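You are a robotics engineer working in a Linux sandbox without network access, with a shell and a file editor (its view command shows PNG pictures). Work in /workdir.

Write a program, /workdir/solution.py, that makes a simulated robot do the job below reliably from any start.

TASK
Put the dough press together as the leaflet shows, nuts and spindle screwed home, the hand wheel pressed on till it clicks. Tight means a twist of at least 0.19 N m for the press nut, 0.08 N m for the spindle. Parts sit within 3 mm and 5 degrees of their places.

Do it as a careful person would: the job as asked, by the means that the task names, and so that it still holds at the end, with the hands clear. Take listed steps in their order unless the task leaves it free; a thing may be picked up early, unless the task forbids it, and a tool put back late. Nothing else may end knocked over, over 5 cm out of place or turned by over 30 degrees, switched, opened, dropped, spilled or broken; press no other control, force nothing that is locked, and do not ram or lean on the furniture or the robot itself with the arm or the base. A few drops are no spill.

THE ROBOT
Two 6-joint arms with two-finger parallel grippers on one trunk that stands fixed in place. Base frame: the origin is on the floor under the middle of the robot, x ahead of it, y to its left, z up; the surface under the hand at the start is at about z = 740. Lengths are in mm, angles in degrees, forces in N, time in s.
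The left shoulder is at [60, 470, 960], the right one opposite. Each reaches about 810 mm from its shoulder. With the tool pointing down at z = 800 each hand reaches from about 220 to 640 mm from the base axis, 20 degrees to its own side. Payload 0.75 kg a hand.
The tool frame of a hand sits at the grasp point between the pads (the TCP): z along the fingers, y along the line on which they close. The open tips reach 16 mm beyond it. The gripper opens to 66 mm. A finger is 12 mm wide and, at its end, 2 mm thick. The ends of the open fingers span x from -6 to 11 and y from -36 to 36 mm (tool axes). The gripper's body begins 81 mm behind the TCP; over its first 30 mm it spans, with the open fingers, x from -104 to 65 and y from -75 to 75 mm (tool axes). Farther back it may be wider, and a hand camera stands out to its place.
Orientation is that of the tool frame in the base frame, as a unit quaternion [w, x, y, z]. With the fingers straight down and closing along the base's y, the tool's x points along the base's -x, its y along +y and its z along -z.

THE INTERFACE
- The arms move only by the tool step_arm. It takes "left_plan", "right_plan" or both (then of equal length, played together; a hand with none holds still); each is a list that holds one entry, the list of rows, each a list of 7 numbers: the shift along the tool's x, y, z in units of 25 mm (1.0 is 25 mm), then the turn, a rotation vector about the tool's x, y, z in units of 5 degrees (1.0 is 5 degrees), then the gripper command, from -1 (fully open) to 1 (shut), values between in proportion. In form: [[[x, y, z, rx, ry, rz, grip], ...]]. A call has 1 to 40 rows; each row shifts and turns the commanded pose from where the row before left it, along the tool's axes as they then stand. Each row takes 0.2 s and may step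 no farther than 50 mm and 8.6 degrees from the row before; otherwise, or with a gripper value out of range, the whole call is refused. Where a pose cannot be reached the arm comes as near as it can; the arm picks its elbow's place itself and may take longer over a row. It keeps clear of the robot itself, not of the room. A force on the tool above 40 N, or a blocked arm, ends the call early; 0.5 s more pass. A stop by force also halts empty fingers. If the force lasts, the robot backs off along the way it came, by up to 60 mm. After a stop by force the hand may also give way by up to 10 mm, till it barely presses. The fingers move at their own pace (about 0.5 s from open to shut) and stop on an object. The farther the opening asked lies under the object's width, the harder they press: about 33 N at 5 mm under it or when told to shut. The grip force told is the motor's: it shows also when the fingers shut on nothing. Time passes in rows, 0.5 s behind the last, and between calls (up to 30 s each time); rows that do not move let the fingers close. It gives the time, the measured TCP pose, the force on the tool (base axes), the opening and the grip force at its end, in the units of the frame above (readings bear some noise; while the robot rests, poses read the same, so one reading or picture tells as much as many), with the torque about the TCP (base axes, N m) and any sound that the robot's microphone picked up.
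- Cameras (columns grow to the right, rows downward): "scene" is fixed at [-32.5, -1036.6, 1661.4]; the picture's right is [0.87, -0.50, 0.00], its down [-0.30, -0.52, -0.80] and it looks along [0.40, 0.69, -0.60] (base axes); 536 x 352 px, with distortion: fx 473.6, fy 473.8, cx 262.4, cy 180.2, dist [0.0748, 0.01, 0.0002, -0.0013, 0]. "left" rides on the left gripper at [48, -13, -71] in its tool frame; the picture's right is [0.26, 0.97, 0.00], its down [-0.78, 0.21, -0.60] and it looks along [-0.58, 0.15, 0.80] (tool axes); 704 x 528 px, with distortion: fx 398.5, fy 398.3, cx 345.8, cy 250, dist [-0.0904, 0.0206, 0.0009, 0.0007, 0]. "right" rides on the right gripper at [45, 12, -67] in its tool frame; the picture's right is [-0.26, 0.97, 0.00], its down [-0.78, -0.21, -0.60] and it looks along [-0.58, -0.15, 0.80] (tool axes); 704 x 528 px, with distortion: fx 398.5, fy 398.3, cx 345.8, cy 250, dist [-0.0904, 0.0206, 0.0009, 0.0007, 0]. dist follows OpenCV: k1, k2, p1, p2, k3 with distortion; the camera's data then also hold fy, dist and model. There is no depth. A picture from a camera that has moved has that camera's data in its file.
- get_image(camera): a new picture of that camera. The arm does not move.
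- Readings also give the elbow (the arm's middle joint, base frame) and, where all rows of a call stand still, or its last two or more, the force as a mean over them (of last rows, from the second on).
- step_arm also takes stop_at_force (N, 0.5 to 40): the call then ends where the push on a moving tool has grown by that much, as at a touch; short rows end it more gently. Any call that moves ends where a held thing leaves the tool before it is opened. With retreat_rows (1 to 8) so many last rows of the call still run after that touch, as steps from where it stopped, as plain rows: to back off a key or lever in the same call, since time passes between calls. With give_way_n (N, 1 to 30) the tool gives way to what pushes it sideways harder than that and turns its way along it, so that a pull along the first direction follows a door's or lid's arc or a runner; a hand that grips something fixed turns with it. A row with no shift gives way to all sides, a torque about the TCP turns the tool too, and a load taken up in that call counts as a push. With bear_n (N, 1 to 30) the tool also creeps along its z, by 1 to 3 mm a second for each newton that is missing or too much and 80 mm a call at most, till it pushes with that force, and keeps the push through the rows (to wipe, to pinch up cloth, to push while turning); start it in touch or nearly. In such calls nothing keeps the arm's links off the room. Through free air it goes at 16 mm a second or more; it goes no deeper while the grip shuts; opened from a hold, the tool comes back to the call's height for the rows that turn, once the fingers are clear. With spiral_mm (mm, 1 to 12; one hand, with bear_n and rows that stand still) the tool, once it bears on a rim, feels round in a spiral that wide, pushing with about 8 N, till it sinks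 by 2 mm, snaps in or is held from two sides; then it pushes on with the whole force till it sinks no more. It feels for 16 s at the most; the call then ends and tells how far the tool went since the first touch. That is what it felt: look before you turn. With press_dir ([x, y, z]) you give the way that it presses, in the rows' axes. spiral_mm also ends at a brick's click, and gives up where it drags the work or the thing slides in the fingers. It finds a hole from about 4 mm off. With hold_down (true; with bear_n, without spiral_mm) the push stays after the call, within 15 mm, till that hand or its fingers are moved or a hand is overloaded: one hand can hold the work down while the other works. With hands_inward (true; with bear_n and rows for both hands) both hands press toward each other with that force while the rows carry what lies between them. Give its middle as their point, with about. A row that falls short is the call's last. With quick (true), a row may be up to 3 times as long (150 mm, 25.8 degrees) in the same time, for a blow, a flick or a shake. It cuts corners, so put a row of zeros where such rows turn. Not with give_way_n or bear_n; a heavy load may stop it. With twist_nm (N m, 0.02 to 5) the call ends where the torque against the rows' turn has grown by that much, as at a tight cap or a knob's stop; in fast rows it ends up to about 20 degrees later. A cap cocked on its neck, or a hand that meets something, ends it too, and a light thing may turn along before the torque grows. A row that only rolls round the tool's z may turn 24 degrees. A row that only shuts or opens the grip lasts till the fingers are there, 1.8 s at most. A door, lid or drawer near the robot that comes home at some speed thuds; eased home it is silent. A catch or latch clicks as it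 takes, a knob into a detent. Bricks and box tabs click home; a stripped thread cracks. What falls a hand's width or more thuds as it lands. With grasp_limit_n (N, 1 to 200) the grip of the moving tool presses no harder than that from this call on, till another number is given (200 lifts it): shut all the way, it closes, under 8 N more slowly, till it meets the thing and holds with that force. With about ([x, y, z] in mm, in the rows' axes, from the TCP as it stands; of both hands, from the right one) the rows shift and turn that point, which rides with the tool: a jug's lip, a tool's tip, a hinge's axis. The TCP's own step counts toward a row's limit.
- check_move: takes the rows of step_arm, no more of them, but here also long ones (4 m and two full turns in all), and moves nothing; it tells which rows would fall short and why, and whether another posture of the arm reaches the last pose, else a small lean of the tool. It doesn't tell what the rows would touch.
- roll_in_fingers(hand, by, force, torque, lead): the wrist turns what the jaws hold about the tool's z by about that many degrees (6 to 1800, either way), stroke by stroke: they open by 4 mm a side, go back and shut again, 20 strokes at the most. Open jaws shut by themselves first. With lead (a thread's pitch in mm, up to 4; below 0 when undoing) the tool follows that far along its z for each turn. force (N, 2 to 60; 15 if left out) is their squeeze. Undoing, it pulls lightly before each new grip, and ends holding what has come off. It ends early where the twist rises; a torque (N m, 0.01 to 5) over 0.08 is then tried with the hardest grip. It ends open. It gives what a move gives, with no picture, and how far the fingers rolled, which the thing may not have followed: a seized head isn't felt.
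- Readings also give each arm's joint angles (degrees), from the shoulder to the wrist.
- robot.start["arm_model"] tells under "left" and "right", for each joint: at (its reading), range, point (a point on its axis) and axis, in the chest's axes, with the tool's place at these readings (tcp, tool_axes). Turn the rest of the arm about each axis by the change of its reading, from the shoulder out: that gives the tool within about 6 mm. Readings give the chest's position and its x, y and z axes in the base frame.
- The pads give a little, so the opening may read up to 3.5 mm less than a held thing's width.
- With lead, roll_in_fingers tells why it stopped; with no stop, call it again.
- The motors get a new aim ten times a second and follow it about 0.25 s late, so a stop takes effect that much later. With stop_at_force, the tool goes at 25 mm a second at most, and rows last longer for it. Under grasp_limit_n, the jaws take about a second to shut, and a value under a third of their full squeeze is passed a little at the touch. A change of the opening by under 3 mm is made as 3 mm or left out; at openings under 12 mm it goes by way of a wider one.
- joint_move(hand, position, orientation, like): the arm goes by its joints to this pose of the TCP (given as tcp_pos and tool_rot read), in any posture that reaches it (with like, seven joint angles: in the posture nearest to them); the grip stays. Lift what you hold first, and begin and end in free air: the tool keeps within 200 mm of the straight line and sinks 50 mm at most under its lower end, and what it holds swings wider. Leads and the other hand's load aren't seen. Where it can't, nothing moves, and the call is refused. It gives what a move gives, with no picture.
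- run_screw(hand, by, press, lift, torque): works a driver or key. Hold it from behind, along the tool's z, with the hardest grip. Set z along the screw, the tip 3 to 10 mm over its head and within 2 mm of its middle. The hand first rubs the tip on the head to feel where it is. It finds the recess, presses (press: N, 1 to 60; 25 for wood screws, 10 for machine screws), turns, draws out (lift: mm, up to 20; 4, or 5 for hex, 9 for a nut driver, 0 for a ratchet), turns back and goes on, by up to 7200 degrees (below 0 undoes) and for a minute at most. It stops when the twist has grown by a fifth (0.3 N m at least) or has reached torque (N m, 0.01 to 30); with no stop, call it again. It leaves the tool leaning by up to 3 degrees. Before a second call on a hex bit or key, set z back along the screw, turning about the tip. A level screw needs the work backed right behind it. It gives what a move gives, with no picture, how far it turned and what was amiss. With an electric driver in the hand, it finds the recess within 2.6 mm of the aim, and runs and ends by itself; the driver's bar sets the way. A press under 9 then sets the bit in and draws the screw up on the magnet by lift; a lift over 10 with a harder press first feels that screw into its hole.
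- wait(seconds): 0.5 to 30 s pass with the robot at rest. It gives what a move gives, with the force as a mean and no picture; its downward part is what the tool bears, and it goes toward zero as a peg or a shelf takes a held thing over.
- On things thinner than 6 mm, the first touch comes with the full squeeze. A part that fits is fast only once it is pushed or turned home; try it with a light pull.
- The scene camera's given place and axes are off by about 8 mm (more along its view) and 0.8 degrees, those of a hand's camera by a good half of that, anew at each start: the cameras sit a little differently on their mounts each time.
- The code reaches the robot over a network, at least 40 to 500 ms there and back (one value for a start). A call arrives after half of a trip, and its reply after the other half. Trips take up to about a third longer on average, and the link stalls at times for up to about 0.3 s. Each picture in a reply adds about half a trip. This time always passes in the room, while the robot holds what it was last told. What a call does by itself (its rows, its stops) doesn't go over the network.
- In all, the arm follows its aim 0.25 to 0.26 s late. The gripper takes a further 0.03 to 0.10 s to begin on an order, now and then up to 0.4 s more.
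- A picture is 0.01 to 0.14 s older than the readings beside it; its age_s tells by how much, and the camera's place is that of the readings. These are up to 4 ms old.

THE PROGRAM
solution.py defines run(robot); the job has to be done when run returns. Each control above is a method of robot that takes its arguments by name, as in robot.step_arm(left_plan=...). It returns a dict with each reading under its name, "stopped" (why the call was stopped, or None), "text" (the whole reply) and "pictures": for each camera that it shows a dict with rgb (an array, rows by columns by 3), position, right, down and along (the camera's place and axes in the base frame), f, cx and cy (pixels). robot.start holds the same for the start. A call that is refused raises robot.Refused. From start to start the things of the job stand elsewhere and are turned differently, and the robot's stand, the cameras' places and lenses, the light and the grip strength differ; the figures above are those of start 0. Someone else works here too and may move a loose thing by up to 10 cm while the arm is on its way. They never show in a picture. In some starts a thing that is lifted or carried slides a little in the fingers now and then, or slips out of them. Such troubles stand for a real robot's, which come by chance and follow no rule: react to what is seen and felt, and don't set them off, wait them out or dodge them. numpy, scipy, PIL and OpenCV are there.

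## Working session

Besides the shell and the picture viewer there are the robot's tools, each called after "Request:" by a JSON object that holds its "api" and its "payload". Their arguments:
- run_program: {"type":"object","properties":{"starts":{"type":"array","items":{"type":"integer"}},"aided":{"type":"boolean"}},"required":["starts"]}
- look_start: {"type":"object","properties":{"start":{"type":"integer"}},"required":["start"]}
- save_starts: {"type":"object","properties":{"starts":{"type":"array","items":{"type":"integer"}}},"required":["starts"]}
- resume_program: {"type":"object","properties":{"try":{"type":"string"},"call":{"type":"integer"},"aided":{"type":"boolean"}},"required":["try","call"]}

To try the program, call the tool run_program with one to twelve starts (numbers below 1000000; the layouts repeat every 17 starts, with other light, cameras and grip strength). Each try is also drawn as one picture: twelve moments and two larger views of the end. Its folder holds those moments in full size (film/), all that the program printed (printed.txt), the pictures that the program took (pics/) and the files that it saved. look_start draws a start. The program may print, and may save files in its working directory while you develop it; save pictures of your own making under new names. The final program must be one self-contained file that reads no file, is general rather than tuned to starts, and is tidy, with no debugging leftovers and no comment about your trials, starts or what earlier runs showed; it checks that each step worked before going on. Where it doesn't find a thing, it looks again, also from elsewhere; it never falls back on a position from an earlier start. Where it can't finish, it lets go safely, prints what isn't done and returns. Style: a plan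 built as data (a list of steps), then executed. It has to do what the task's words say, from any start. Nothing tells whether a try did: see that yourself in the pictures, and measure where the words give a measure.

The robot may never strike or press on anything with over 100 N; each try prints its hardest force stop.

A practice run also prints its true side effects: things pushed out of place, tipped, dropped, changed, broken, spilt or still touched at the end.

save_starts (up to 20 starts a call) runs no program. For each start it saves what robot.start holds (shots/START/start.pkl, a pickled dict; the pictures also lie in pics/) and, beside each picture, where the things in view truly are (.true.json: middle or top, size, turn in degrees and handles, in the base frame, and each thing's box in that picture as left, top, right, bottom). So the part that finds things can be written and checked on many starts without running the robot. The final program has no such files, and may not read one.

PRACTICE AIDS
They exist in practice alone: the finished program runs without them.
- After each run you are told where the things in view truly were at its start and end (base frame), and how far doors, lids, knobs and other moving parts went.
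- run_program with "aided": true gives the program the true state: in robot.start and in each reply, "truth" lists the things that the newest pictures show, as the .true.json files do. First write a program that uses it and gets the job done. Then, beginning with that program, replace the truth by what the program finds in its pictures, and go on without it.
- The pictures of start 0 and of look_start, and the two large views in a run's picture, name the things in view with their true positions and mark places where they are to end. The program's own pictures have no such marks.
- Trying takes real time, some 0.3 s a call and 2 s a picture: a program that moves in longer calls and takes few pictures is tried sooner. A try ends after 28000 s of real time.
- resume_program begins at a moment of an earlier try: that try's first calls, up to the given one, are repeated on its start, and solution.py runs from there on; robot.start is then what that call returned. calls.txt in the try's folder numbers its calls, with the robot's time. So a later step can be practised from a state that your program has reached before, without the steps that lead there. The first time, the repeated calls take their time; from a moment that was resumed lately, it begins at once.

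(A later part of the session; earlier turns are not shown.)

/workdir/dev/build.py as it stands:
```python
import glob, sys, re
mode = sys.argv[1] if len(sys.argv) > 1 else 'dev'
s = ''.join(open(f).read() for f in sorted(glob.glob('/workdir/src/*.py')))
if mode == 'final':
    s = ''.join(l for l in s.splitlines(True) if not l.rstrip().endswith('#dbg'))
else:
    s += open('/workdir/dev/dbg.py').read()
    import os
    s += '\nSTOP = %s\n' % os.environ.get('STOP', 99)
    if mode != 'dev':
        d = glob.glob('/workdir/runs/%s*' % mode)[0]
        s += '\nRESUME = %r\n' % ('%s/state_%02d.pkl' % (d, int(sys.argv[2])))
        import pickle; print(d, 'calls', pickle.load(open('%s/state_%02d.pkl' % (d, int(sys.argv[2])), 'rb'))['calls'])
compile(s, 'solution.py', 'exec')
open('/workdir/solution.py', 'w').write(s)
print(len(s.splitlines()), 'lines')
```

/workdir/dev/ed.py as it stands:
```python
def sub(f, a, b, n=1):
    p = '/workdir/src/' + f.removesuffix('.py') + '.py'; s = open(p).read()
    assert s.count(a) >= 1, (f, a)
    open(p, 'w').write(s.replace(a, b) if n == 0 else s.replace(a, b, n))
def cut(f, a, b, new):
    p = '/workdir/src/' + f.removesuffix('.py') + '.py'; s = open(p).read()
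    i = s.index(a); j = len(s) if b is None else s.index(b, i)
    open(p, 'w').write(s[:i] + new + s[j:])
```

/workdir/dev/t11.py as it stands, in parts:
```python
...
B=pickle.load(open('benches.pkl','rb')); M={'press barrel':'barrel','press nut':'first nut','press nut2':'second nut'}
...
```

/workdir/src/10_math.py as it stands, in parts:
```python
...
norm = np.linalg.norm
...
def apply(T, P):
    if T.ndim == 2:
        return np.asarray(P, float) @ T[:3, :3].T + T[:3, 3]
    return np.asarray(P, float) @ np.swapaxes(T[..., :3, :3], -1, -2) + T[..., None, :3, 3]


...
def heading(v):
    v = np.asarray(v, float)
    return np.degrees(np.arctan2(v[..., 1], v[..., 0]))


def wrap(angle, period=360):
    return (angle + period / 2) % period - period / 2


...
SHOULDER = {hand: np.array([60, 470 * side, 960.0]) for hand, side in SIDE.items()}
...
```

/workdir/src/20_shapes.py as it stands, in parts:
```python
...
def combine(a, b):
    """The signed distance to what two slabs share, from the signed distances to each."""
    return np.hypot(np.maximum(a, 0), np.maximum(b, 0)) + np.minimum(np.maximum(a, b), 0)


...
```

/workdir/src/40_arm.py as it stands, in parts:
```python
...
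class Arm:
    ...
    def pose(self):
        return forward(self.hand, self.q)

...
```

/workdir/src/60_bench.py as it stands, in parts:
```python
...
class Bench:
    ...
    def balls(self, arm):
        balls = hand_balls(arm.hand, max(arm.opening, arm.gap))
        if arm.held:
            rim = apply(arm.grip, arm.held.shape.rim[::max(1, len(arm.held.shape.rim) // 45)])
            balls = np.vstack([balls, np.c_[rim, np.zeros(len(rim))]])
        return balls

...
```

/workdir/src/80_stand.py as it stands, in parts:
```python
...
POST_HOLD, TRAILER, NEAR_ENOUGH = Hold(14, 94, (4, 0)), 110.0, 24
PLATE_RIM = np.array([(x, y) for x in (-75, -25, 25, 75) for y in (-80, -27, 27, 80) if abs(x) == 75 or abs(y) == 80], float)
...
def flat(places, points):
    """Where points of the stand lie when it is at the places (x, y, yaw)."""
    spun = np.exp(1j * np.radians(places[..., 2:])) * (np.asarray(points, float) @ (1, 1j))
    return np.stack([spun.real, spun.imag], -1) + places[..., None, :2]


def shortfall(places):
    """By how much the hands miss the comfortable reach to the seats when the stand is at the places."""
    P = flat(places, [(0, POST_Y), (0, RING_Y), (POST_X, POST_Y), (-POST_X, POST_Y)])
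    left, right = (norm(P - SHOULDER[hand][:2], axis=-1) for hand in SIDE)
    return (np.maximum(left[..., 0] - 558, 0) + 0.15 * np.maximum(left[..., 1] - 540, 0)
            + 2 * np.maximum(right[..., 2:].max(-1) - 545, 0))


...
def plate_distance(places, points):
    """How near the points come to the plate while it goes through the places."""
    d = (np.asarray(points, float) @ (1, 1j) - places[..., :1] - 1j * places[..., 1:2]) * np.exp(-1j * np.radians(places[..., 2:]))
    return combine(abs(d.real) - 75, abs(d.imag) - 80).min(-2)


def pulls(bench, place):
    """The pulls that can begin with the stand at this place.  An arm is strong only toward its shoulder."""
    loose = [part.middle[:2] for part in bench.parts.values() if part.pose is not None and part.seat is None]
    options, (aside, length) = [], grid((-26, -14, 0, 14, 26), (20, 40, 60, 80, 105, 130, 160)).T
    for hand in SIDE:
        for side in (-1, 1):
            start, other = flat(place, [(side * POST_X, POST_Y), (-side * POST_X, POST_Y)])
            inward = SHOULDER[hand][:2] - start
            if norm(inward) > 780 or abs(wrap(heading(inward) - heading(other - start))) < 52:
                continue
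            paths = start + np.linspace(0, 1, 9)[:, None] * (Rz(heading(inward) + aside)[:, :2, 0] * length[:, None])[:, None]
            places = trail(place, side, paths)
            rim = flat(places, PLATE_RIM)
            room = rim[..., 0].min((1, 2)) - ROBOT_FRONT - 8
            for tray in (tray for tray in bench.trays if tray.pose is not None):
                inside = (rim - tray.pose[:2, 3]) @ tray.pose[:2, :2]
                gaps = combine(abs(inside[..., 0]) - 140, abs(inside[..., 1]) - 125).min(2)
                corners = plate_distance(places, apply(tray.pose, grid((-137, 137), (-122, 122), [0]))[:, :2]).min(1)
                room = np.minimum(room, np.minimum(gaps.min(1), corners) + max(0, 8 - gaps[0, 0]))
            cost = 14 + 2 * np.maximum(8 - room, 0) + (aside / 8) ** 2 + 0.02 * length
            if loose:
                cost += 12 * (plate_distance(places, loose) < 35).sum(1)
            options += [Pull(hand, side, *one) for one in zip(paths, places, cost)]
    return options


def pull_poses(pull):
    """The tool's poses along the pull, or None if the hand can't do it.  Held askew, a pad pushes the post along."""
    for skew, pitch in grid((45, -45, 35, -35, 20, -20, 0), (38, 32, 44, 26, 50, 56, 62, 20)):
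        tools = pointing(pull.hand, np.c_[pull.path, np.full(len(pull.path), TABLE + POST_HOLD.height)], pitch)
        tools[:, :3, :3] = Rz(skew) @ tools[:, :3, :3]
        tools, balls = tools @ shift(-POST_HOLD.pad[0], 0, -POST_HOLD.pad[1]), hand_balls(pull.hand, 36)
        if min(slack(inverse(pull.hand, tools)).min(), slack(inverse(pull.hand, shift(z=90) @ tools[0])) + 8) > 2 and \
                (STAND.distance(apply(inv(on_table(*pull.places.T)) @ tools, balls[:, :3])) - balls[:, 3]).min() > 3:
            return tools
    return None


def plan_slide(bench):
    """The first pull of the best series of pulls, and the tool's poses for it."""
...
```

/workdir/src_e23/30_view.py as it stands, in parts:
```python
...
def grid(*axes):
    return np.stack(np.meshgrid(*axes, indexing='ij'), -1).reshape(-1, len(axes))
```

```bash
cd /workdir/dev && cat > t21.py <<'E'
from t11 import *
def gap(b,places):
    rim=flat(places,PLATE_RIM); r=999
    for tray in b.trays:
        inside=(rim-tray.pose[:2,3])@tray.pose[:2,:2]
        r=min(r,combine(abs(inside[...,0])-140,abs(inside[...,1])-125).min(), plate_distance(places,apply(tray.pose,grid((-137,137),(-122,122),[0]))[:,:2]).min())
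    return r
for s,(poses,state) in B.items():
    b=Bench(None); b.stand_found=True; b.gauge.state[24:]=state[24:]; poses={M.get(k,k):v for k,v in poses.items()}
    for t in b.things: t.pose=poses[t.name]
    t0=time.process_time(); out=[]; print(s,state[24:].round(),round(gap(b,state[None,24:])),end=': ')
    for k in range(8):
        if shortfall(b.gauge.state[24:])<NEAR_ENOUGH: break
        series,tools=plan_slide(b); p=series[0]; b.gauge.state[24:]=p.places[-1]
        out.append('%s%+d L%d sk%d g%d'%(p.hand[0],p.side,norm(p.path[-1]-p.path[0]),wrap(heading(tools[0][:2, 2]) - heading(tools[0][:2, 3] - SHOULDER[p.hand][:2])),gap(b,p.places)))
    print(' | '.join(out),b.gauge.state[24:].round(),'%.1fs'%(time.process_time()-t0))
E
python t21.py; python - <<'E'
from ed import *
sub('80_stand.py',"heading(other - start))) < 52:","heading(other - start))) < 20:")
E
cd .. && STOP=4 python dev/build.py && cd dev && python t21.py
```

```text
17 [ 504. -121.  280.] 71: l-1 L105 sk34 g14 | r-1 L160 sk44 g14 | l-1 L160 sk44 g33 [308. -30. 341.] 2.3s
18 [ 560. -124.  190.] 40: r+1 L104 sk44 g12 | l+1 L80 sk19 g9 | l+1 L160 sk44 g14 [312. -24. 112.] 3.2s
19 [493. -38. 246.] 35: r+1 L160 sk44 g21 | l+1 L160 sk44 g18 [327. -22. 117.] 1.0s
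20 [592.  -7. 231.] 37: r+1 L80 sk44 g8 | l+1 L130 sk19 g8 | l+1 L130 sk44 g18 [338.   8. 131.] 2.1s
21 [513.  -8. 345.] 51: r+1 L104 sk34 g15 | r-1 L160 sk44 g12 [320. -60. 389.] 1.6s
22 [521. -76.  84.] 60: l+1 L105 sk44 g9 | r-1 L130 sk44 g9 | l+1 L105 sk44 g25 [325. -26.  98.] 1.6s
23 [533. -15. 254.] 50: l+1 L160 sk19 g7 | r+1 L129 sk44 g23 | l+1 L60 sk44 g62 [334.  13. 150.] 2.2s
24 [407.  28. 287.] 27: r+1 L104 sk44 g27 | l+1 L130 sk44 g19 | r-1 L40 sk44 g29 [323.  27. 153.] 2.2s
25 [599. 147.  93.] 16: l+1 L160 sk44 g-56 | r-1 L105 sk19 g-48 | r+1 L159 sk-34 g44 | r+1 L60 sk44 g53 [291.  19. 185.] 14.1s
26 [531.   1. 274.] 63: r+1 L160 sk44 g29 | l+1 L159 sk44 g29 [351.  11. 134.] 1.4s
27 [491. -21. 268.] 26: r+1 L130 sk44 g16 | l+1 L160 sk44 g10 [340.  -3. 136.] 1.2s
28 [502.  57. 285.] 70: r+1 L160 sk34 g8 | l+1 L160 sk44 g8 [329.  15. 147.] 1.8s
29 [607. 115. 264.] 63: l+1 L160 sk34 g0 | r+1 L105 sk19 g17 | r+1 L159 sk44 g30 [313.   6. 185.] 1.9s
30 [413. -22. 292.] 28: r+1 L160 sk44 g9 | l+1 L130 sk44 g24 [317.  13. 153.] 1.1s
31 [444.  15. 111.] 39: r+1 L159 sk44 g10 [317. -14. 166.] 0.6s
32 [469. 123.  32.] 39: r-1 L159 sk34 g39 | r-1 L105 sk44 g57 [293. -22.  87.] 1.1s
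33 [566. -25. 269.] 91: l-1 L160 sk34 g31 | r-1 L160 sk44 g31 | r-1 L79 sk44 g67 [313. -53. 423.] 2.1s
2094 lines
17 [ 504. -121.  280.] 71: l-1 L105 sk34 g14 | r-1 L160 sk44 g14 | l-1 L160 sk44 g33 [308. -30. 341.] 3.9s
18 [ 560. -124.  190.] 40: r-1 L160 sk44 g22 | l+1 L160 sk44 g2 [318.  -9. 113.] 2.2s
19 [493. -38. 246.] 35: r+1 L160 sk44 g21 | l+1 L160 sk44 g18 [327. -22. 117.] 1.7s
20 [592.  -7. 231.] 37: r+1 L160 sk44 g13 | l-1 L105 sk-19 g13 | l+1 L105 sk44 g53 [334.  15. 146.] 3.0s
21 [513.  -8. 345.] 51: r+1 L104 sk34 g15 | r+1 L160 sk44 g15 | l+1 L160 sk44 g48 [293.  23. 175.] 2.3s
22 [521. -76.  84.] 60: r+1 L160 sk44 g14 | l+1 L160 sk44 g14 [304. -19. 116.] 1.5s
23 [533. -15. 254.] 50: l+1 L160 sk19 g7 | r+1 L129 sk44 g23 | l+1 L60 sk44 g62 [334.  13. 150.] 2.2s
24 [407.  28. 287.] 27: r+1 L130 sk44 g26 | l+1 L130 sk44 g26 [316.  25. 162.] 1.3s
25 [599. 147.  93.] 16: l-1 L160 sk44 g0 | r-1 L160 sk34 g3 | r-1 L105 sk44 g46 [292. -39.  81.] 2.7s
26 [531.   1. 274.] 63: r+1 L160 sk44 g29 | l+1 L159 sk44 g29 [351.  11. 134.] 1.7s
27 [491. -21. 268.] 26: r+1 L130 sk44 g16 | l+1 L160 sk44 g10 [340.  -3. 136.] 1.4s
28 [502.  57. 285.] 70: r+1 L160 sk34 g8 | l+1 L160 sk44 g8 [329.  15. 147.] 1.7s
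29 [607. 115. 264.] 63: l+1 L159 sk34 g21 | r+1 L80 sk34 g50 | r+1 L160 sk44 g25 [314.   4. 184.] 3.0s
30 [413. -22. 292.] 28: r+1 L160 sk44 g9 | l+1 L130 sk44 g24 [317.  13. 153.] 1.6s
31 [444.  15. 111.] 39: r+1 L159 sk44 g10 [317. -14. 166.] 0.7s
32 [469. 123.  32.] 39: r-1 L159 sk34 g39 | r-1 L105 sk44 g57 [293. -22.  87.] 1.9s
33 [566. -25. 269.] 91: l-1 L160 sk34 g31 | l+1 L160 sk-44 g28 | r-1 L105 sk44 g50 [304. -43. 430.] 2.7s
```

```bash
cd /workdir/dev && python - <<'E'
from ed import *
sub('80_stand.py',"balls[:, :3])) - balls[:, 3]).min() > 3:","balls[:, :3])) - balls[:, 3] + 0.1 * balls[:, 2]).min() > 4:")
E
cd .. && python dev/build.py && cd dev && python t21.py | cut -c1-150; cd ..; cat src/75_carry.py src/90_plan.py
```

```text
2094 lines
17 [ 504. -121.  280.] 71: l-1 L105 sk34 g14 | r-1 L160 sk-44 g14 | l-1 L160 sk44 g33 [308. -30. 341.] 3.3s
18 [ 560. -124.  190.] 40: r-1 L160 sk44 g22 | l+1 L160 sk44 g2 [318.  -9. 113.] 1.7s
19 [493. -38. 246.] 35: r+1 L160 sk44 g21 | l+1 L160 sk44 g18 [327. -22. 117.] 1.4s
20 [592.  -7. 231.] 37: r+1 L160 sk44 g13 | l-1 L105 sk-19 g13 | l+1 L105 sk44 g53 [334.  15. 146.] 2.7s
21 [513.  -8. 345.] 51: r+1 L104 sk34 g15 | r+1 L160 sk44 g15 | l+1 L160 sk44 g48 [293.  23. 175.] 2.6s
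22 [521. -76.  84.] 60: r+1 L160 sk-44 g14 | l+1 L160 sk44 g14 [304. -19. 116.] 2.3s
23 [533. -15. 254.] 50: l+1 L160 sk19 g7 | r+1 L129 sk44 g23 | l+1 L60 sk44 g62 [334.  13. 150.] 3.4s
24 [407.  28. 287.] 27: r+1 L130 sk44 g26 | l+1 L130 sk44 g26 [316.  25. 162.] 1.9s
25 [599. 147.  93.] 16: l-1 L160 sk44 g0 | r-1 L160 sk34 g3 | r-1 L105 sk44 g46 [292. -39.  81.] 2.5s
26 [531.   1. 274.] 63: r+1 L160 sk44 g29 | l+1 L159 sk44 g29 [351.  11. 134.] 1.5s
27 [491. -21. 268.] 26: r+1 L130 sk44 g16 | l+1 L160 sk44 g10 [340.  -3. 136.] 1.8s
28 [502.  57. 285.] 70: r+1 L160 sk34 g8 | l+1 L160 sk44 g8 [329.  15. 147.] 2.1s
29 [607. 115. 264.] 63: l+1 L159 sk34 g21 | r+1 L80 sk34 g50 | r+1 L160 sk44 g25 [314.   4. 184.] 2.3s
30 [413. -22. 292.] 28: r+1 L160 sk44 g9 | l+1 L130 sk44 g24 [317.  13. 153.] 1.4s
31 [444.  15. 111.] 39: r+1 L159 sk-44 g10 [317. -14. 166.] 0.7s
32 [469. 123.  32.] 39: r-1 L159 sk34 g39 | r-1 L105 sk44 g57 [293. -22.  87.] 1.4s
33 [566. -25. 269.] 91: l-1 L160 sk34 g31 | l+1 L160 sk-44 g28 | r-1 L105 sk44 g50 [304. -43. 430.] 2.5s


# ---------------------------------------------------------------- taking parts up and putting them down

def measure_held(arm, view):
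    """Measures how the part sits between the pads."""
    part, into = arm.held, carry(shift(-arm.hold.pad[0], 0, -arm.hold.pad[1]) @ arm.grip)
    for sigmas in ((1, 0.4, 1, 0.7, 2, 1), (3, 0.5, 4, 1, 12, 2)):
        match = view.locate(part.shape, inv(arm.mount) @ arm.grip, into @ spread(sigmas) @ into.T)
        log('  held', part.name, match.quality, match.seen, between(arm.grip, arm.mount @ match.pose))  #dbg
        if match.quality > part.least - 0.05:
            arm.grip = arm.mount @ match.pose
            return True
    return False


def miss(part):
    """Notes that the part was not to be had where it seemed to lie; at the second time that place is ruled out."""
    if part.missed is not None and norm(part.missed - part.last) < 8:
        part.mistaken.append(part.last)
    part.pose, part.missed = None, part.last
    return False


def take(bench, part, grip):
    """Takes the part up.  False if it does not lie where it was thought to."""
    arm, hold = grip.arm, grip.hold
    arm.opening, planned = hold.opening, part.pose
    over = apply(planned, part.shape.rim)[:, 2].max() - apply(planned @ grip.tool, (0, 0, 16))[2] + 7
    bench.go(arm, shift(z=over + 35) @ planned @ grip.tool)
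    for sigma in (7, 2):
        part.last = part.middle
        if not bench.measure(part, arm.picture(), sigma):
            return miss(part)
        moved = between(planned, part.pose)
        if norm(moved[:3]) > 18 or norm(moved[3:]) > 12:
            return False
        tool = part.pose @ grip.tool
        if sigma == 7:
            arm.glide(shift(z=over) @ tool, 0.15)
    arm.creep(tool, (over / 2 + 1, 3, 0.5))
    arm.set_opening(0)
    log('  closed', part.name, arm.gap, arm.reply[arm.hand + '_gripper_force'], between(tool, arm.pose))  #dbg
    if not -6 < arm.gap - hold.width < 1.7:
        arm.set_opening(hold.opening)
        arm.glide(shift(z=over + 20) @ arm.pose, 0.2, free=False)
        return miss(part)
    arm.held, arm.hold, arm.grip = part, hold, inv(arm.pose) @ part.pose
    arm.grip[1, 3] -= apply(arm.grip, (0, 0, hold.height))[1]
    part.pose, part.missed, part.mistaken = None, None, []
    arm.glide(shift(z=25) @ arm.pose, 0.15)
    view = arm.picture()
    measure_held(arm, view)
    snap('held', view, [(part.shape, arm.pose @ arm.grip)])  #dbg
    return True


def best_turn(bench, arm, goal, turns):
    """The goal for the held part, turned as suits the arm."""
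    score = rate(bench, arm, arm.held, goal, arm.hold, frame(Rz(turns)) @ inv(arm.grip), spare=-0.5)
    log('  best turn', score.max(), turns[score.argmax()])  #dbg
    return goal @ frame(Rz(turns[score.argmax()])) if score.max() > NONE else None


def let_go(arm, rise=30):
    part, arm.held = arm.held, None
    part.pose = arm.pose @ arm.grip
    part.last = part.middle
    arm.set_opening(arm.hold.opening)
    arm.glide(shift(z=rise) @ arm.pose, 0.15, free=False)


def set_down(bench, arm, goal):
    """Puts the held part on the table."""
    part = arm.held
    bench.go(arm, shift(z=15) @ goal @ inv(arm.grip))
    measure_held(arm, arm.picture())
    arm.glide(shift(z=-4) @ goal @ inv(arm.grip), 0.06, free=False)
    log('  set down', between(goal, arm.pose @ arm.grip))  #dbg
    let_go(arm, 45)
    part.pose = frame(goal[:3, :3], np.r_[part.pose[:2, 3], goal[2, 3]])
    if not bench.measure(part, arm.picture(), 5):
        part.pose = None


def open_places(bench, part, near, tilt, avoid=None):
    """Poses where the part has room at this tilt: on the trays, then on the table in front of them, the nearest first."""
    size, places = max(part.shape.radius, part.shape.height / 2), []
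    spots = bench.free_spots(grid(np.arange(240, 620, 12.0), np.arange(-500, 501, 12.0)), size + 22, part)
    spots = spots[np.argsort(norm(spots - near, axis=1))]
    spots = spots if avoid is None else spots[~avoid(spots, size + 40)]
    off = bench.off_trays(spots)
    for floor, some in ((TRAY_FLOOR, spots[off < -size - 26]), (TABLE, spots[(off > size + 22) & (spots[:, 0] < 420)])):
        for _ in range(5):
            if len(some):
                places += [part.shape.resting(tilt, yaw, some[0], floor) for yaw in range(0, 360 if tilt else part.shape.period or 1, 30)]
                some = some[norm(some - some[0], axis=1) > 45]
    return places


def put_away(bench, arm):
    """Puts down whatever the hand holds."""
    for tilt in arm.held.shape.rests:
        for place in open_places(bench, arm.held, arm.pose[:2, 3], tilt):
            goal = best_turn(bench, arm, place, ANY_TURN)
            if goal is not None:
                return set_down(bench, arm, goal)
    raise Trouble('there is no room for the %s' % arm.held.name)


def plan_move(bench, part, near, suits, avoid):
    """A grip and an open place that suits the part.  One that has to be turned far goes by way of its side."""
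    def can_be_righted(pose):
        upright = part.shape.resting(rests[0], 0, apply(pose, (0, 0, part.shape.height / 2))[:2], part.shape.lowest(pose))
        return best_grip(bench, part, takings(bench, part, pose, part.grabs, 0.5), upright, ANY_TURN, 0.5).score > NONE

    rests = part.shape.rests
    places = open_places(bench, part, near, rests[0], avoid)
    sides = open_places(bench, part, near, rests[-1], avoid) if rests[-1] and lean(part.pose) > 45 else []
    for spare in (1, 0, -1):
        ways = takings(bench, part, part.pose, part.grabs, spare)
        for some, good in [(places, suits), (sides, can_be_righted), (places * (spare < 0), np.any)]:
            found = ((best_grip(bench, part, ways, place, ANY_TURN, max(spare, 0)), place) for place in some)
            found = list(islice(((grip, place) for grip, place in found if grip.score > NONE and good(place)), 3))
            if found:
                return max(found, key=lambda pair: pair[0].score)
    raise Trouble('no hand can get at the %s' % part.name)


def move_aside(bench, part, near, suits=lambda place: True, avoid=None):
    grip, place = plan_move(bench, part, near, suits, avoid)
    log(' aside', part.name, grip.score, grip.arm.hand, grip.hold[:2], 180 - lean(grip.tool), round(lean(part.pose)), 'to', round(lean(place)), place[:3, 3], heading(place[:2, 2]))  #dbg
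    if take(bench, part, grip):
        goal = best_turn(bench, grip.arm, place, ANY_TURN)
        set_down(bench, grip.arm, place if goal is None else goal)


def fetch(bench, part, place, turns):
    """Gets the part into a hand so that it can go to this place on the stand, by way of the table where a new grip is needed."""
    def grip_at(pose):
        return best_grip(bench, part, takings(bench, part, pose, part.holds), bench.gauge.stand @ place, turns)

    for arm in bench.arms.values():
        if arm.held is part and best_turn(bench, arm, bench.gauge.stand @ place, turns) is not None:
            return arm
        if arm.held:
            put_away(bench, arm)
    for _ in range(8):
        if part.pose is None:
            bench.look_for(part)
        grip = grip_at(part.pose)
        log(' fetch', part.name, grip.score, grip.arm and (grip.arm.hand, grip.hold.width, 180 - lean(grip.tool), inverse(grip.arm.hand, part.pose @ grip.tool).round()))  #dbg
        if grip.score == NONE:
            move_aside(bench, part, (400, 260 * SIDE[part.hand]), lambda pose: grip_at(pose).score > 9)
        elif take(bench, part, grip):
            return grip.arm
    raise Trouble('the %s cannot be taken up' % part.name)


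# ---------------------------------------------------------------- the plan

def on_axis(z):
    return shift(0, POST_Y, z)


def on_stud(name, side):
    return Seat(name, shift(side * POST_X, POST_Y, POST_TOP + YOKE_BAR), STUD_TOP - POST_TOP - YOKE_BAR, 6.5)


PLAN = [
    ('check the hand cameras', check_cameras),
    ('look over the left side', survey, 'left'),
    ('look over the right side', survey, 'right'),
    ('slide the stand within reach', bring_stand_near),
    ('look over the right side again', survey, 'right'),
    ('look over the left side again', survey, 'left'),
    ('lay the noodle die in the cradle', lay_in, Seat('noodle die', on_axis(LEDGE), 4)),
    ('lay the ribbon die in its ring', lay_in, Seat('ribbon die', shift(0, RING_Y, RING_FLOOR), RING_TOP - RING_FLOOR, turns=HALF_TURNS)),
    ('set the barrel on the die', lay_in, Seat('barrel', on_axis(LEDGE + DIE_BODY), 5, 0, 'noodle die')),
    ('put the piston in the barrel', lay_in, Seat('piston', on_axis(LEDGE + DIE_TOP), 54.5, 5, 'barrel', rub=False)),
    ('put the yoke on the studs', lay_in, Seat('yoke', on_axis(POST_TOP), STUD_TOP - POST_TOP, turns=HALF_TURNS)),
    ('screw the first nut home', screw_in, on_stud('first nut', 1), Thread(1, 0.19)),
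    ('screw the second nut home', screw_in, on_stud('second nut', -1), Thread(1, 0.19)),
    ('screw the spindle home', screw_in, Seat('spindle', on_axis(SPINDLE_FOOT), POST_TOP + YOKE_TOP - SPINDLE_FOOT, 14), Thread(3, 0.08)),
    ('press the hand wheel on', press_on, Seat('hand wheel', on_axis(SPINDLE_FOOT + COLLAR_TOP), SPINDLE_TOP - COLLAR_TOP, 3)),
]
TRIES = 5


def attempt(bench, name, action, *arguments):
    try:
        action(bench, *arguments)
        return True
    except (Trouble, bench.robot.Refused, np.linalg.LinAlgError) as trouble:
        print('Trying to %s: %s' % (name, trouble))
        log('TROUBLE', trouble)  #dbg
        return False


def undone(bench, done):
    """The steps that are still to do, or to do again since their part has come off."""
    def come_off(step):
        return any(isinstance(seat, Seat) and bench.parts[seat.part].seat is None for seat in step)

    done -= {step[0] for step in PLAN if come_off(step)}
    return [step for step in PLAN if step[0] not in done]


def clear_hands(bench):
    for arm in bench.arms.values():
        if arm.held:
            put_away(bench, arm)
        if arm.opening == 0:
            arm.set_opening(min(arm.gap + 10, FULL_OPENING))
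    for arm in bench.arms.values():
        bench.park(arm)


def run(robot):
    bench, done, failures = Bench(robot), set(), Counter()
    done |= {step[0] for step in PLAN[:restore(bench)]}  #dbg
    while (steps := undone(bench, done)) and failures[steps[0][0]] < TRIES:
        if not failures[steps[0][0]] and checkpoint(bench, [s[0] for s in PLAN].index(steps[0][0]), steps[0][0]): return  #dbg
        if attempt(bench, *steps[0]):
            done.add(steps[0][0])
        else:
            failures[steps[0][0]] += 1
            attempt(bench, 'look the press over', review)
    checkpoint(bench, len(PLAN), 'end')  #dbg
    any(attempt(bench, 'clear the hands', clear_hands) for _ in range(TRIES))
    print('Not done: ' + '; '.join(step[0] for step in steps) if steps else 'The press is put together.')
```

```bash
cd /workdir && cat src/85_seat.py
```

```text
# ---------------------------------------------------------------- putting parts on the press

# Where a part ends in the stand's frame, how far above that it first meets what guides it, how far above it
# the fingers stop lowering it, the part that guides it, the turns at which it fits, and whether it may be
# rubbed about to find its way in.
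Seat = namedtuple('Seat', 'part place entry stop base turns rub', defaults=[0, None, ANY_TURN, True])
Thread = namedtuple('Thread', 'pitch twist')
HALF_STROKE = 160
COVERED_BY = {'noodle die': 'barrel', 'ribbon die': 'first nut', 'barrel': 'yoke', 'piston': 'yoke', 'yoke': 'first nut'}


def sight_mounted(bench, view, stand, part, place, *sigmas):
    others = [(STAND, stand)] + [(shape, stand @ seat) for shape, seat in bench.mounted(part)]
    if view.arm.held:
        others.append((view.arm.held.shape, view.arm.pose @ view.arm.grip))
    return sight(view, part.shape, stand @ place, sigmas[0], others, *sigmas[1:])


def aim(bench, arm, seat):
    """Where the stand is against the held part; None if the picture does not show both."""
    view = arm.picture()
    stand = bench.see_stand(view) if measure_held(arm, view) else None
    snap('aim', view, [(bench.landmark(arm)[0], bench.gauge.stand if stand is None else stand), (arm.held.shape, arm.pose @ arm.grip)])  #dbg
    if stand is not None and seat.base:
        base = bench.parts[seat.base]
        sighting = sight_mounted(bench, view, stand, base, base.seat, 0.5, 0.5, 0.4)
        log('  base', base.name, sighting[1:], between(stand @ base.seat, sighting.pose))  #dbg
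        if sighting.quality > base.least:
            stand[:2, 3] += (sighting.pose - stand @ base.seat)[:2, 3]
    if stand is not None: compare(bench, arm, stand)  #dbg
    return stand


def line_up(bench, arm, seat):
    """Brings the held part to just above its seat's entry, and gives its pose in the stand's frame and its goal."""
    goal = best_turn(bench, arm, shift(z=seat.stop) @ bench.gauge.stand @ seat.place, seat.turns)
    if goal is None:
        raise Trouble('the %s cannot be brought to its place in this grip' % seat.part)
    place = inv(bench.gauge.stand) @ shift(z=-seat.stop) @ goal

    def hover(stand, rise):
        return shift(z=seat.entry + rise) @ stand @ place @ inv(arm.grip)

    bench.go(arm, hover(bench.gauge.stand, 30))
    for last in (False, True):
        stand = aim(bench, arm, seat)
        if stand is None and bench.stand_touched:
            refind_stand(bench, bench.other(arm))
            return line_up(bench, arm, seat)
        stand = bench.gauge.stand if stand is None else stand
        if not last or norm(between(arm.pose, hover(stand, 14))[3:]) > 1.5:
            arm.glide(hover(stand, 14 - 3 * last), 0.1)
    arm.creep(hover(stand, 0), (7, 4, 2.5), 1.1)
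    return place, stand @ place


def short_of(arm, goal):
    return (arm.pose @ arm.grip - goal)[2, 3]


def lower_in(bench, arm, seat):
    """Lowers the held part into its guide, and gives its goal."""
    def sink(height):
        miss = arm.miss(shift(z=height) @ goal @ inv(arm.grip))
        arm.budge(np.r_[0.6 * miss[:2], miss[2] - 2.5])
        log('  sunk', seat.entry, between(goal, arm.pose @ arm.grip), arm.reply[arm.hand + '_contact_force'])  #dbg

    def entered():
        stand = aim(bench, arm, seat)
        off = between(goal if stand is None else stand @ place, arm.pose @ arm.grip)
        log('  entered', stand is not None, off)  #dbg
        return norm(off[:2]) < 3.5 and off[2] < seat.entry - min(2.5, seat.entry / 4) and norm(off[3:5]) < 7

    for _ in range(4):
        place, goal = line_up(bench, arm, seat)
        sink(max(seat.entry - 5, seat.stop))
        bench.touch_stand()
        if seat.rub and short_of(arm, goal) > seat.entry - 2.3:
            arm.feel(6, 4)
            log('  felt', seat.entry, between(goal, arm.pose @ arm.grip), arm.reply[arm.hand + '_contact_force'], extra(arm.reply))  #dbg
        if entered():
            if short_of(arm, goal) > seat.stop + 2:
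                sink(seat.stop)
            if short_of(arm, goal) < (seat.entry + seat.stop) / 2 + 1:
                return goal
        arm.glide(shift(z=seat.entry + 15 - short_of(arm, goal)) @ arm.pose, 0.1, free=False)
    raise Trouble('the %s does not go in' % seat.part)


def watch(bench, arm, part, place, suits=lambda off: True):
    """Measures a part that should be on the press about at place, from other sides too if it does not seem to be.
    Gives its pose and by how much its middle is off."""
    sighting = None
    for way in (None, (200, 10, 0), (240, 10, 70), (240, 25, -70)):
        view = arm.picture() if way is None else bench.look(arm, apply(bench.gauge.stand @ place, (0, 0, 10)), *way)
        stand = bench.see_stand(view)
        if stand is None and way is not None and bench.stand_touched:
            refind_stand(bench, arm)
            continue
        stand, middle = bench.gauge.stand if stand is None else stand, shift(z=part.shape.height / 2)
        one = sight_mounted(bench, view, stand, part, place, 1, 2.5, 1.5)
        off = between(stand @ place @ middle, one.pose @ middle)
        log('  watch', part.name, one[1:], off, 'z', (inv(stand) @ one.pose)[2, 3], 'tcp', apply(inv(stand), arm.pose[:3, 3]))  #dbg
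        snap('watch', view, [(bench.landmark(arm)[0], stand), (part.shape, one.pose)])  #dbg
        compare(bench, arm, stand)  #dbg
        if one.quality > max(part.least - 0.05, 0.45) and one.paint > 0.2:
            sighting = one
            if suits(off):
                return one.pose, off
    part.lose((bench.gauge.stand @ place)[:3, 3])
    part.pose = sighting and sighting.pose
    raise Trouble('the %s is not at its place' % part.name)


def seated(off):
    return norm(off[:2]) < 2.5 and abs(off[2]) < 2.6 and norm(off[3:5]) < 2.5 and abs(off[5]) < 4.5


def release(bench, arm, seat, goal, height=0):
    """Lets go of a part that is to stay at this height over its place."""
    part = arm.held
    let_go(arm, 45)
    bench.touch_stand()
    part.seat = shift(z=height) @ seat.place @ frame(Rz(heading(goal[:2, 0]) - bench.gauge.state[26]))


def lay_in(bench, seat):
    """Lays a part in its seat."""
    part = bench.parts[seat.part]
    arm = fetch(bench, part, shift(z=seat.stop) @ seat.place, seat.turns)
    release(bench, arm, seat, lower_in(bench, arm, seat))
    watch(bench, arm, part, part.seat, seated)


def review(bench):
    """Looks whether the parts that lie open on the press are still in place; those that are not count as loose again."""
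    arm = min(bench.arms.values(), key=lambda one: one.parked)
    for name, cover in COVERED_BY.items():
        part = bench.parts[name]
        if part.seat is not None and bench.parts[cover].seat is None:
            with suppress(Trouble):
                watch(bench, arm, part, part.seat, seated)


def surround(bench, arm, part, aside):
    """Measures how high a screwed part stands, and brings the open fingers round it, with its axis aside of theirs."""
    hold, last = part.holds[0], arm.pose
    pose, off = watch(bench, arm, part, part.seat, lambda off: norm(off[:2]) < 4)
    part.seat = shift(z=off[2]) @ part.seat
    tool = within_reach(arm.hand, pointing(arm.hand, apply(pose, (0, 0, hold.height)), 0, arm.rolled)) @ shift(-aside, 0, -hold.pad[1])
    if norm(arm.miss(tool)) > 12:
        if norm(arm.miss(tool)[:2]) > 5 or norm(between(last, arm.pose)) > 5:
            bench.go(arm, shift(z=35) @ tool)
            return surround(bench, arm, part, aside)
        arm.glide(shift(z=part.shape.height - hold.height + 8) @ tool, 0.1)
        arm.creep(tool, (10, 4, 0.5))
    for _ in range(2):
        miss = arm.miss(tool)
        log('   centre', miss)  #dbg
        if norm(miss[:2]) > 12:
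            raise Trouble('the fingers do not get round the %s' % part.name)
        if norm(miss[:2]) > 1.2 or abs(miss[2]) > 1.8:
            arm.budge(0.7 * miss)


def clamp(arm, part):
    arm.set_opening(0)
    if abs(arm.gap - part.holds[0].width + 1) > 4:
        arm.set_opening(part.holds[0].opening)
        raise Trouble('the fingers do not hold the %s' % part.name)


def tighten(arm, part, enough):
    """Turns on in small steps, until the twist is enough or the pads slip; gives the twist that the wrist bore."""
    clamp(arm, part)
    twists, most = [0, 0], 0
    for _ in range(10):
        arm.roll(1.5 if twists[-1] > enough - 0.05 else 3)
        twists.append(arm.twist)
        log('  tighten', 'twist', round(arm.twist, 3), 'rolled', arm.rolled, 'lag', arm.reading - arm.command, arm.gap, extra(arm.reply))  #dbg
        most = max(most, np.mean(twists[-3:]))
        if most > enough or np.mean(twists[-2:]) < most - 0.06:
            break
    arm.set_opening(part.holds[0].opening)
    return most


def screw_in(bench, seat, thread):
    """Starts a part on its thread, and screws it down stroke by stroke until it is tight."""
    part = bench.parts[seat.part]
    if part.seat is None:
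        arm = fetch(bench, part, shift(z=seat.stop) @ seat.place, seat.turns)
        goal = lower_in(bench, arm, seat)
        release(bench, arm, seat, goal, short_of(arm, goal))
    arm, hold = bench.arms['right'], part.holds[0]
    arm.opening = hold.opening
    bench.go(arm, pointing(arm.hand, apply(bench.gauge.stand @ part.seat, (0, 0, hold.height + 45)), 0, -HALF_STROKE))
    surround(bench, arm, part, hold.pad[0])
    heights, twists = [], []
    for _ in range(int(1.5 * seat.entry / thread.pitch) + 8):
        heights.append((part.seat - seat.place)[2, 3])
        clamp(arm, part)
        if heights[-1] > max(heights[0] - 1, 3):
            arm.budge(np.array([0, 0, -2.0]))
        free = arm.roll(HALF_STROKE - arm.rolled, 23.5 if heights[-1] > thread.pitch + 1 else 8, twist_nm=0.12)
        log('  stroke', heights[-1], free, 'twist', arm.twist, 'rolled', arm.rolled, 'lag', arm.reading - arm.command, arm.gap, extra(arm.reply))  #dbg
        arm.set_opening(hold.opening)
        bench.touch_stand()
        sag = TABLE + seat.place[2, 3] + hold.height + hold.pad[1] - arm.pose[2, 3]
        if sag > 2.5:
            arm.glide(shift(z=sag + 1) @ arm.pose, 0.1, free=False)
        arm.roll(-HALF_STROKE - arm.rolled)
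        surround(bench, arm, part, hold.pad[0] if free else 3.5)
        if free:
            continue
        twists.append(tighten(arm, part, thread.twist + 0.13))
        if (part.seat - seat.place)[2, 3] > 3.5 and twists.pop() > 0.18:
            arm.roll(-arm.rolled)
            clamp(arm, part)
            arm.roll(-HALF_STROKE)
        elif twists and max(twists) > thread.twist + (0.13, 0.06, 0.03, 0)[min(len(twists), 4) - 1]:
            arm.glide(shift(z=40) @ arm.pose, 0.15, free=False)
            bench.touch_stand()
            watch(bench, arm, part, seat.place, seated)
            part.seat = seat.place
            return
    raise Trouble('the %s does not come tight' % part.name)


def press_on(bench, seat):
    """Presses a part on until it clicks: in the fingers, or with their tips if it is on already."""
    part, arm = bench.parts[seat.part], bench.arms['right']
    clicks = sum(one.clicks for one in bench.arms.values())
    if part.seat is None:
        arm = fetch(bench, part, seat.place, seat.turns)
        goal = lower_in(bench, arm, seat)
        arm.press(32)
        release(bench, arm, seat, goal)
    else:
        arm.opening = 0
        tips = pointing(arm.hand, apply(bench.gauge.stand @ part.seat, (0, 0, part.shape.height))) @ shift(-3.7, 0, -15.5)
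        bench.go(arm, shift(z=25) @ tips)
        arm.creep(tips, (12, 4, -1))
        arm.press(36)
        arm.glide(shift(z=40) @ arm.pose, 0.15, free=False)
        arm.set_opening(FULL_OPENING)
    watch(bench, arm, part, part.seat, lambda off: norm(off[:2]) < 3)
    if sum(one.clicks for one in bench.arms.values()) == clicks:
        raise Trouble('the %s has not clicked' % part.name)
```

```bash
cd /workdir && python dev/build.py && python dev/smoke.py 2>&1 | tail -2 | cut -c1-100; rm -rf src_e27; cp -r src src_e27
```

```text
2094 lines
Trying to check the hand cameras: the left camera does not show the fingers
Not done: check the hand cameras; look over the left side; look over the right side; slide the stand
```

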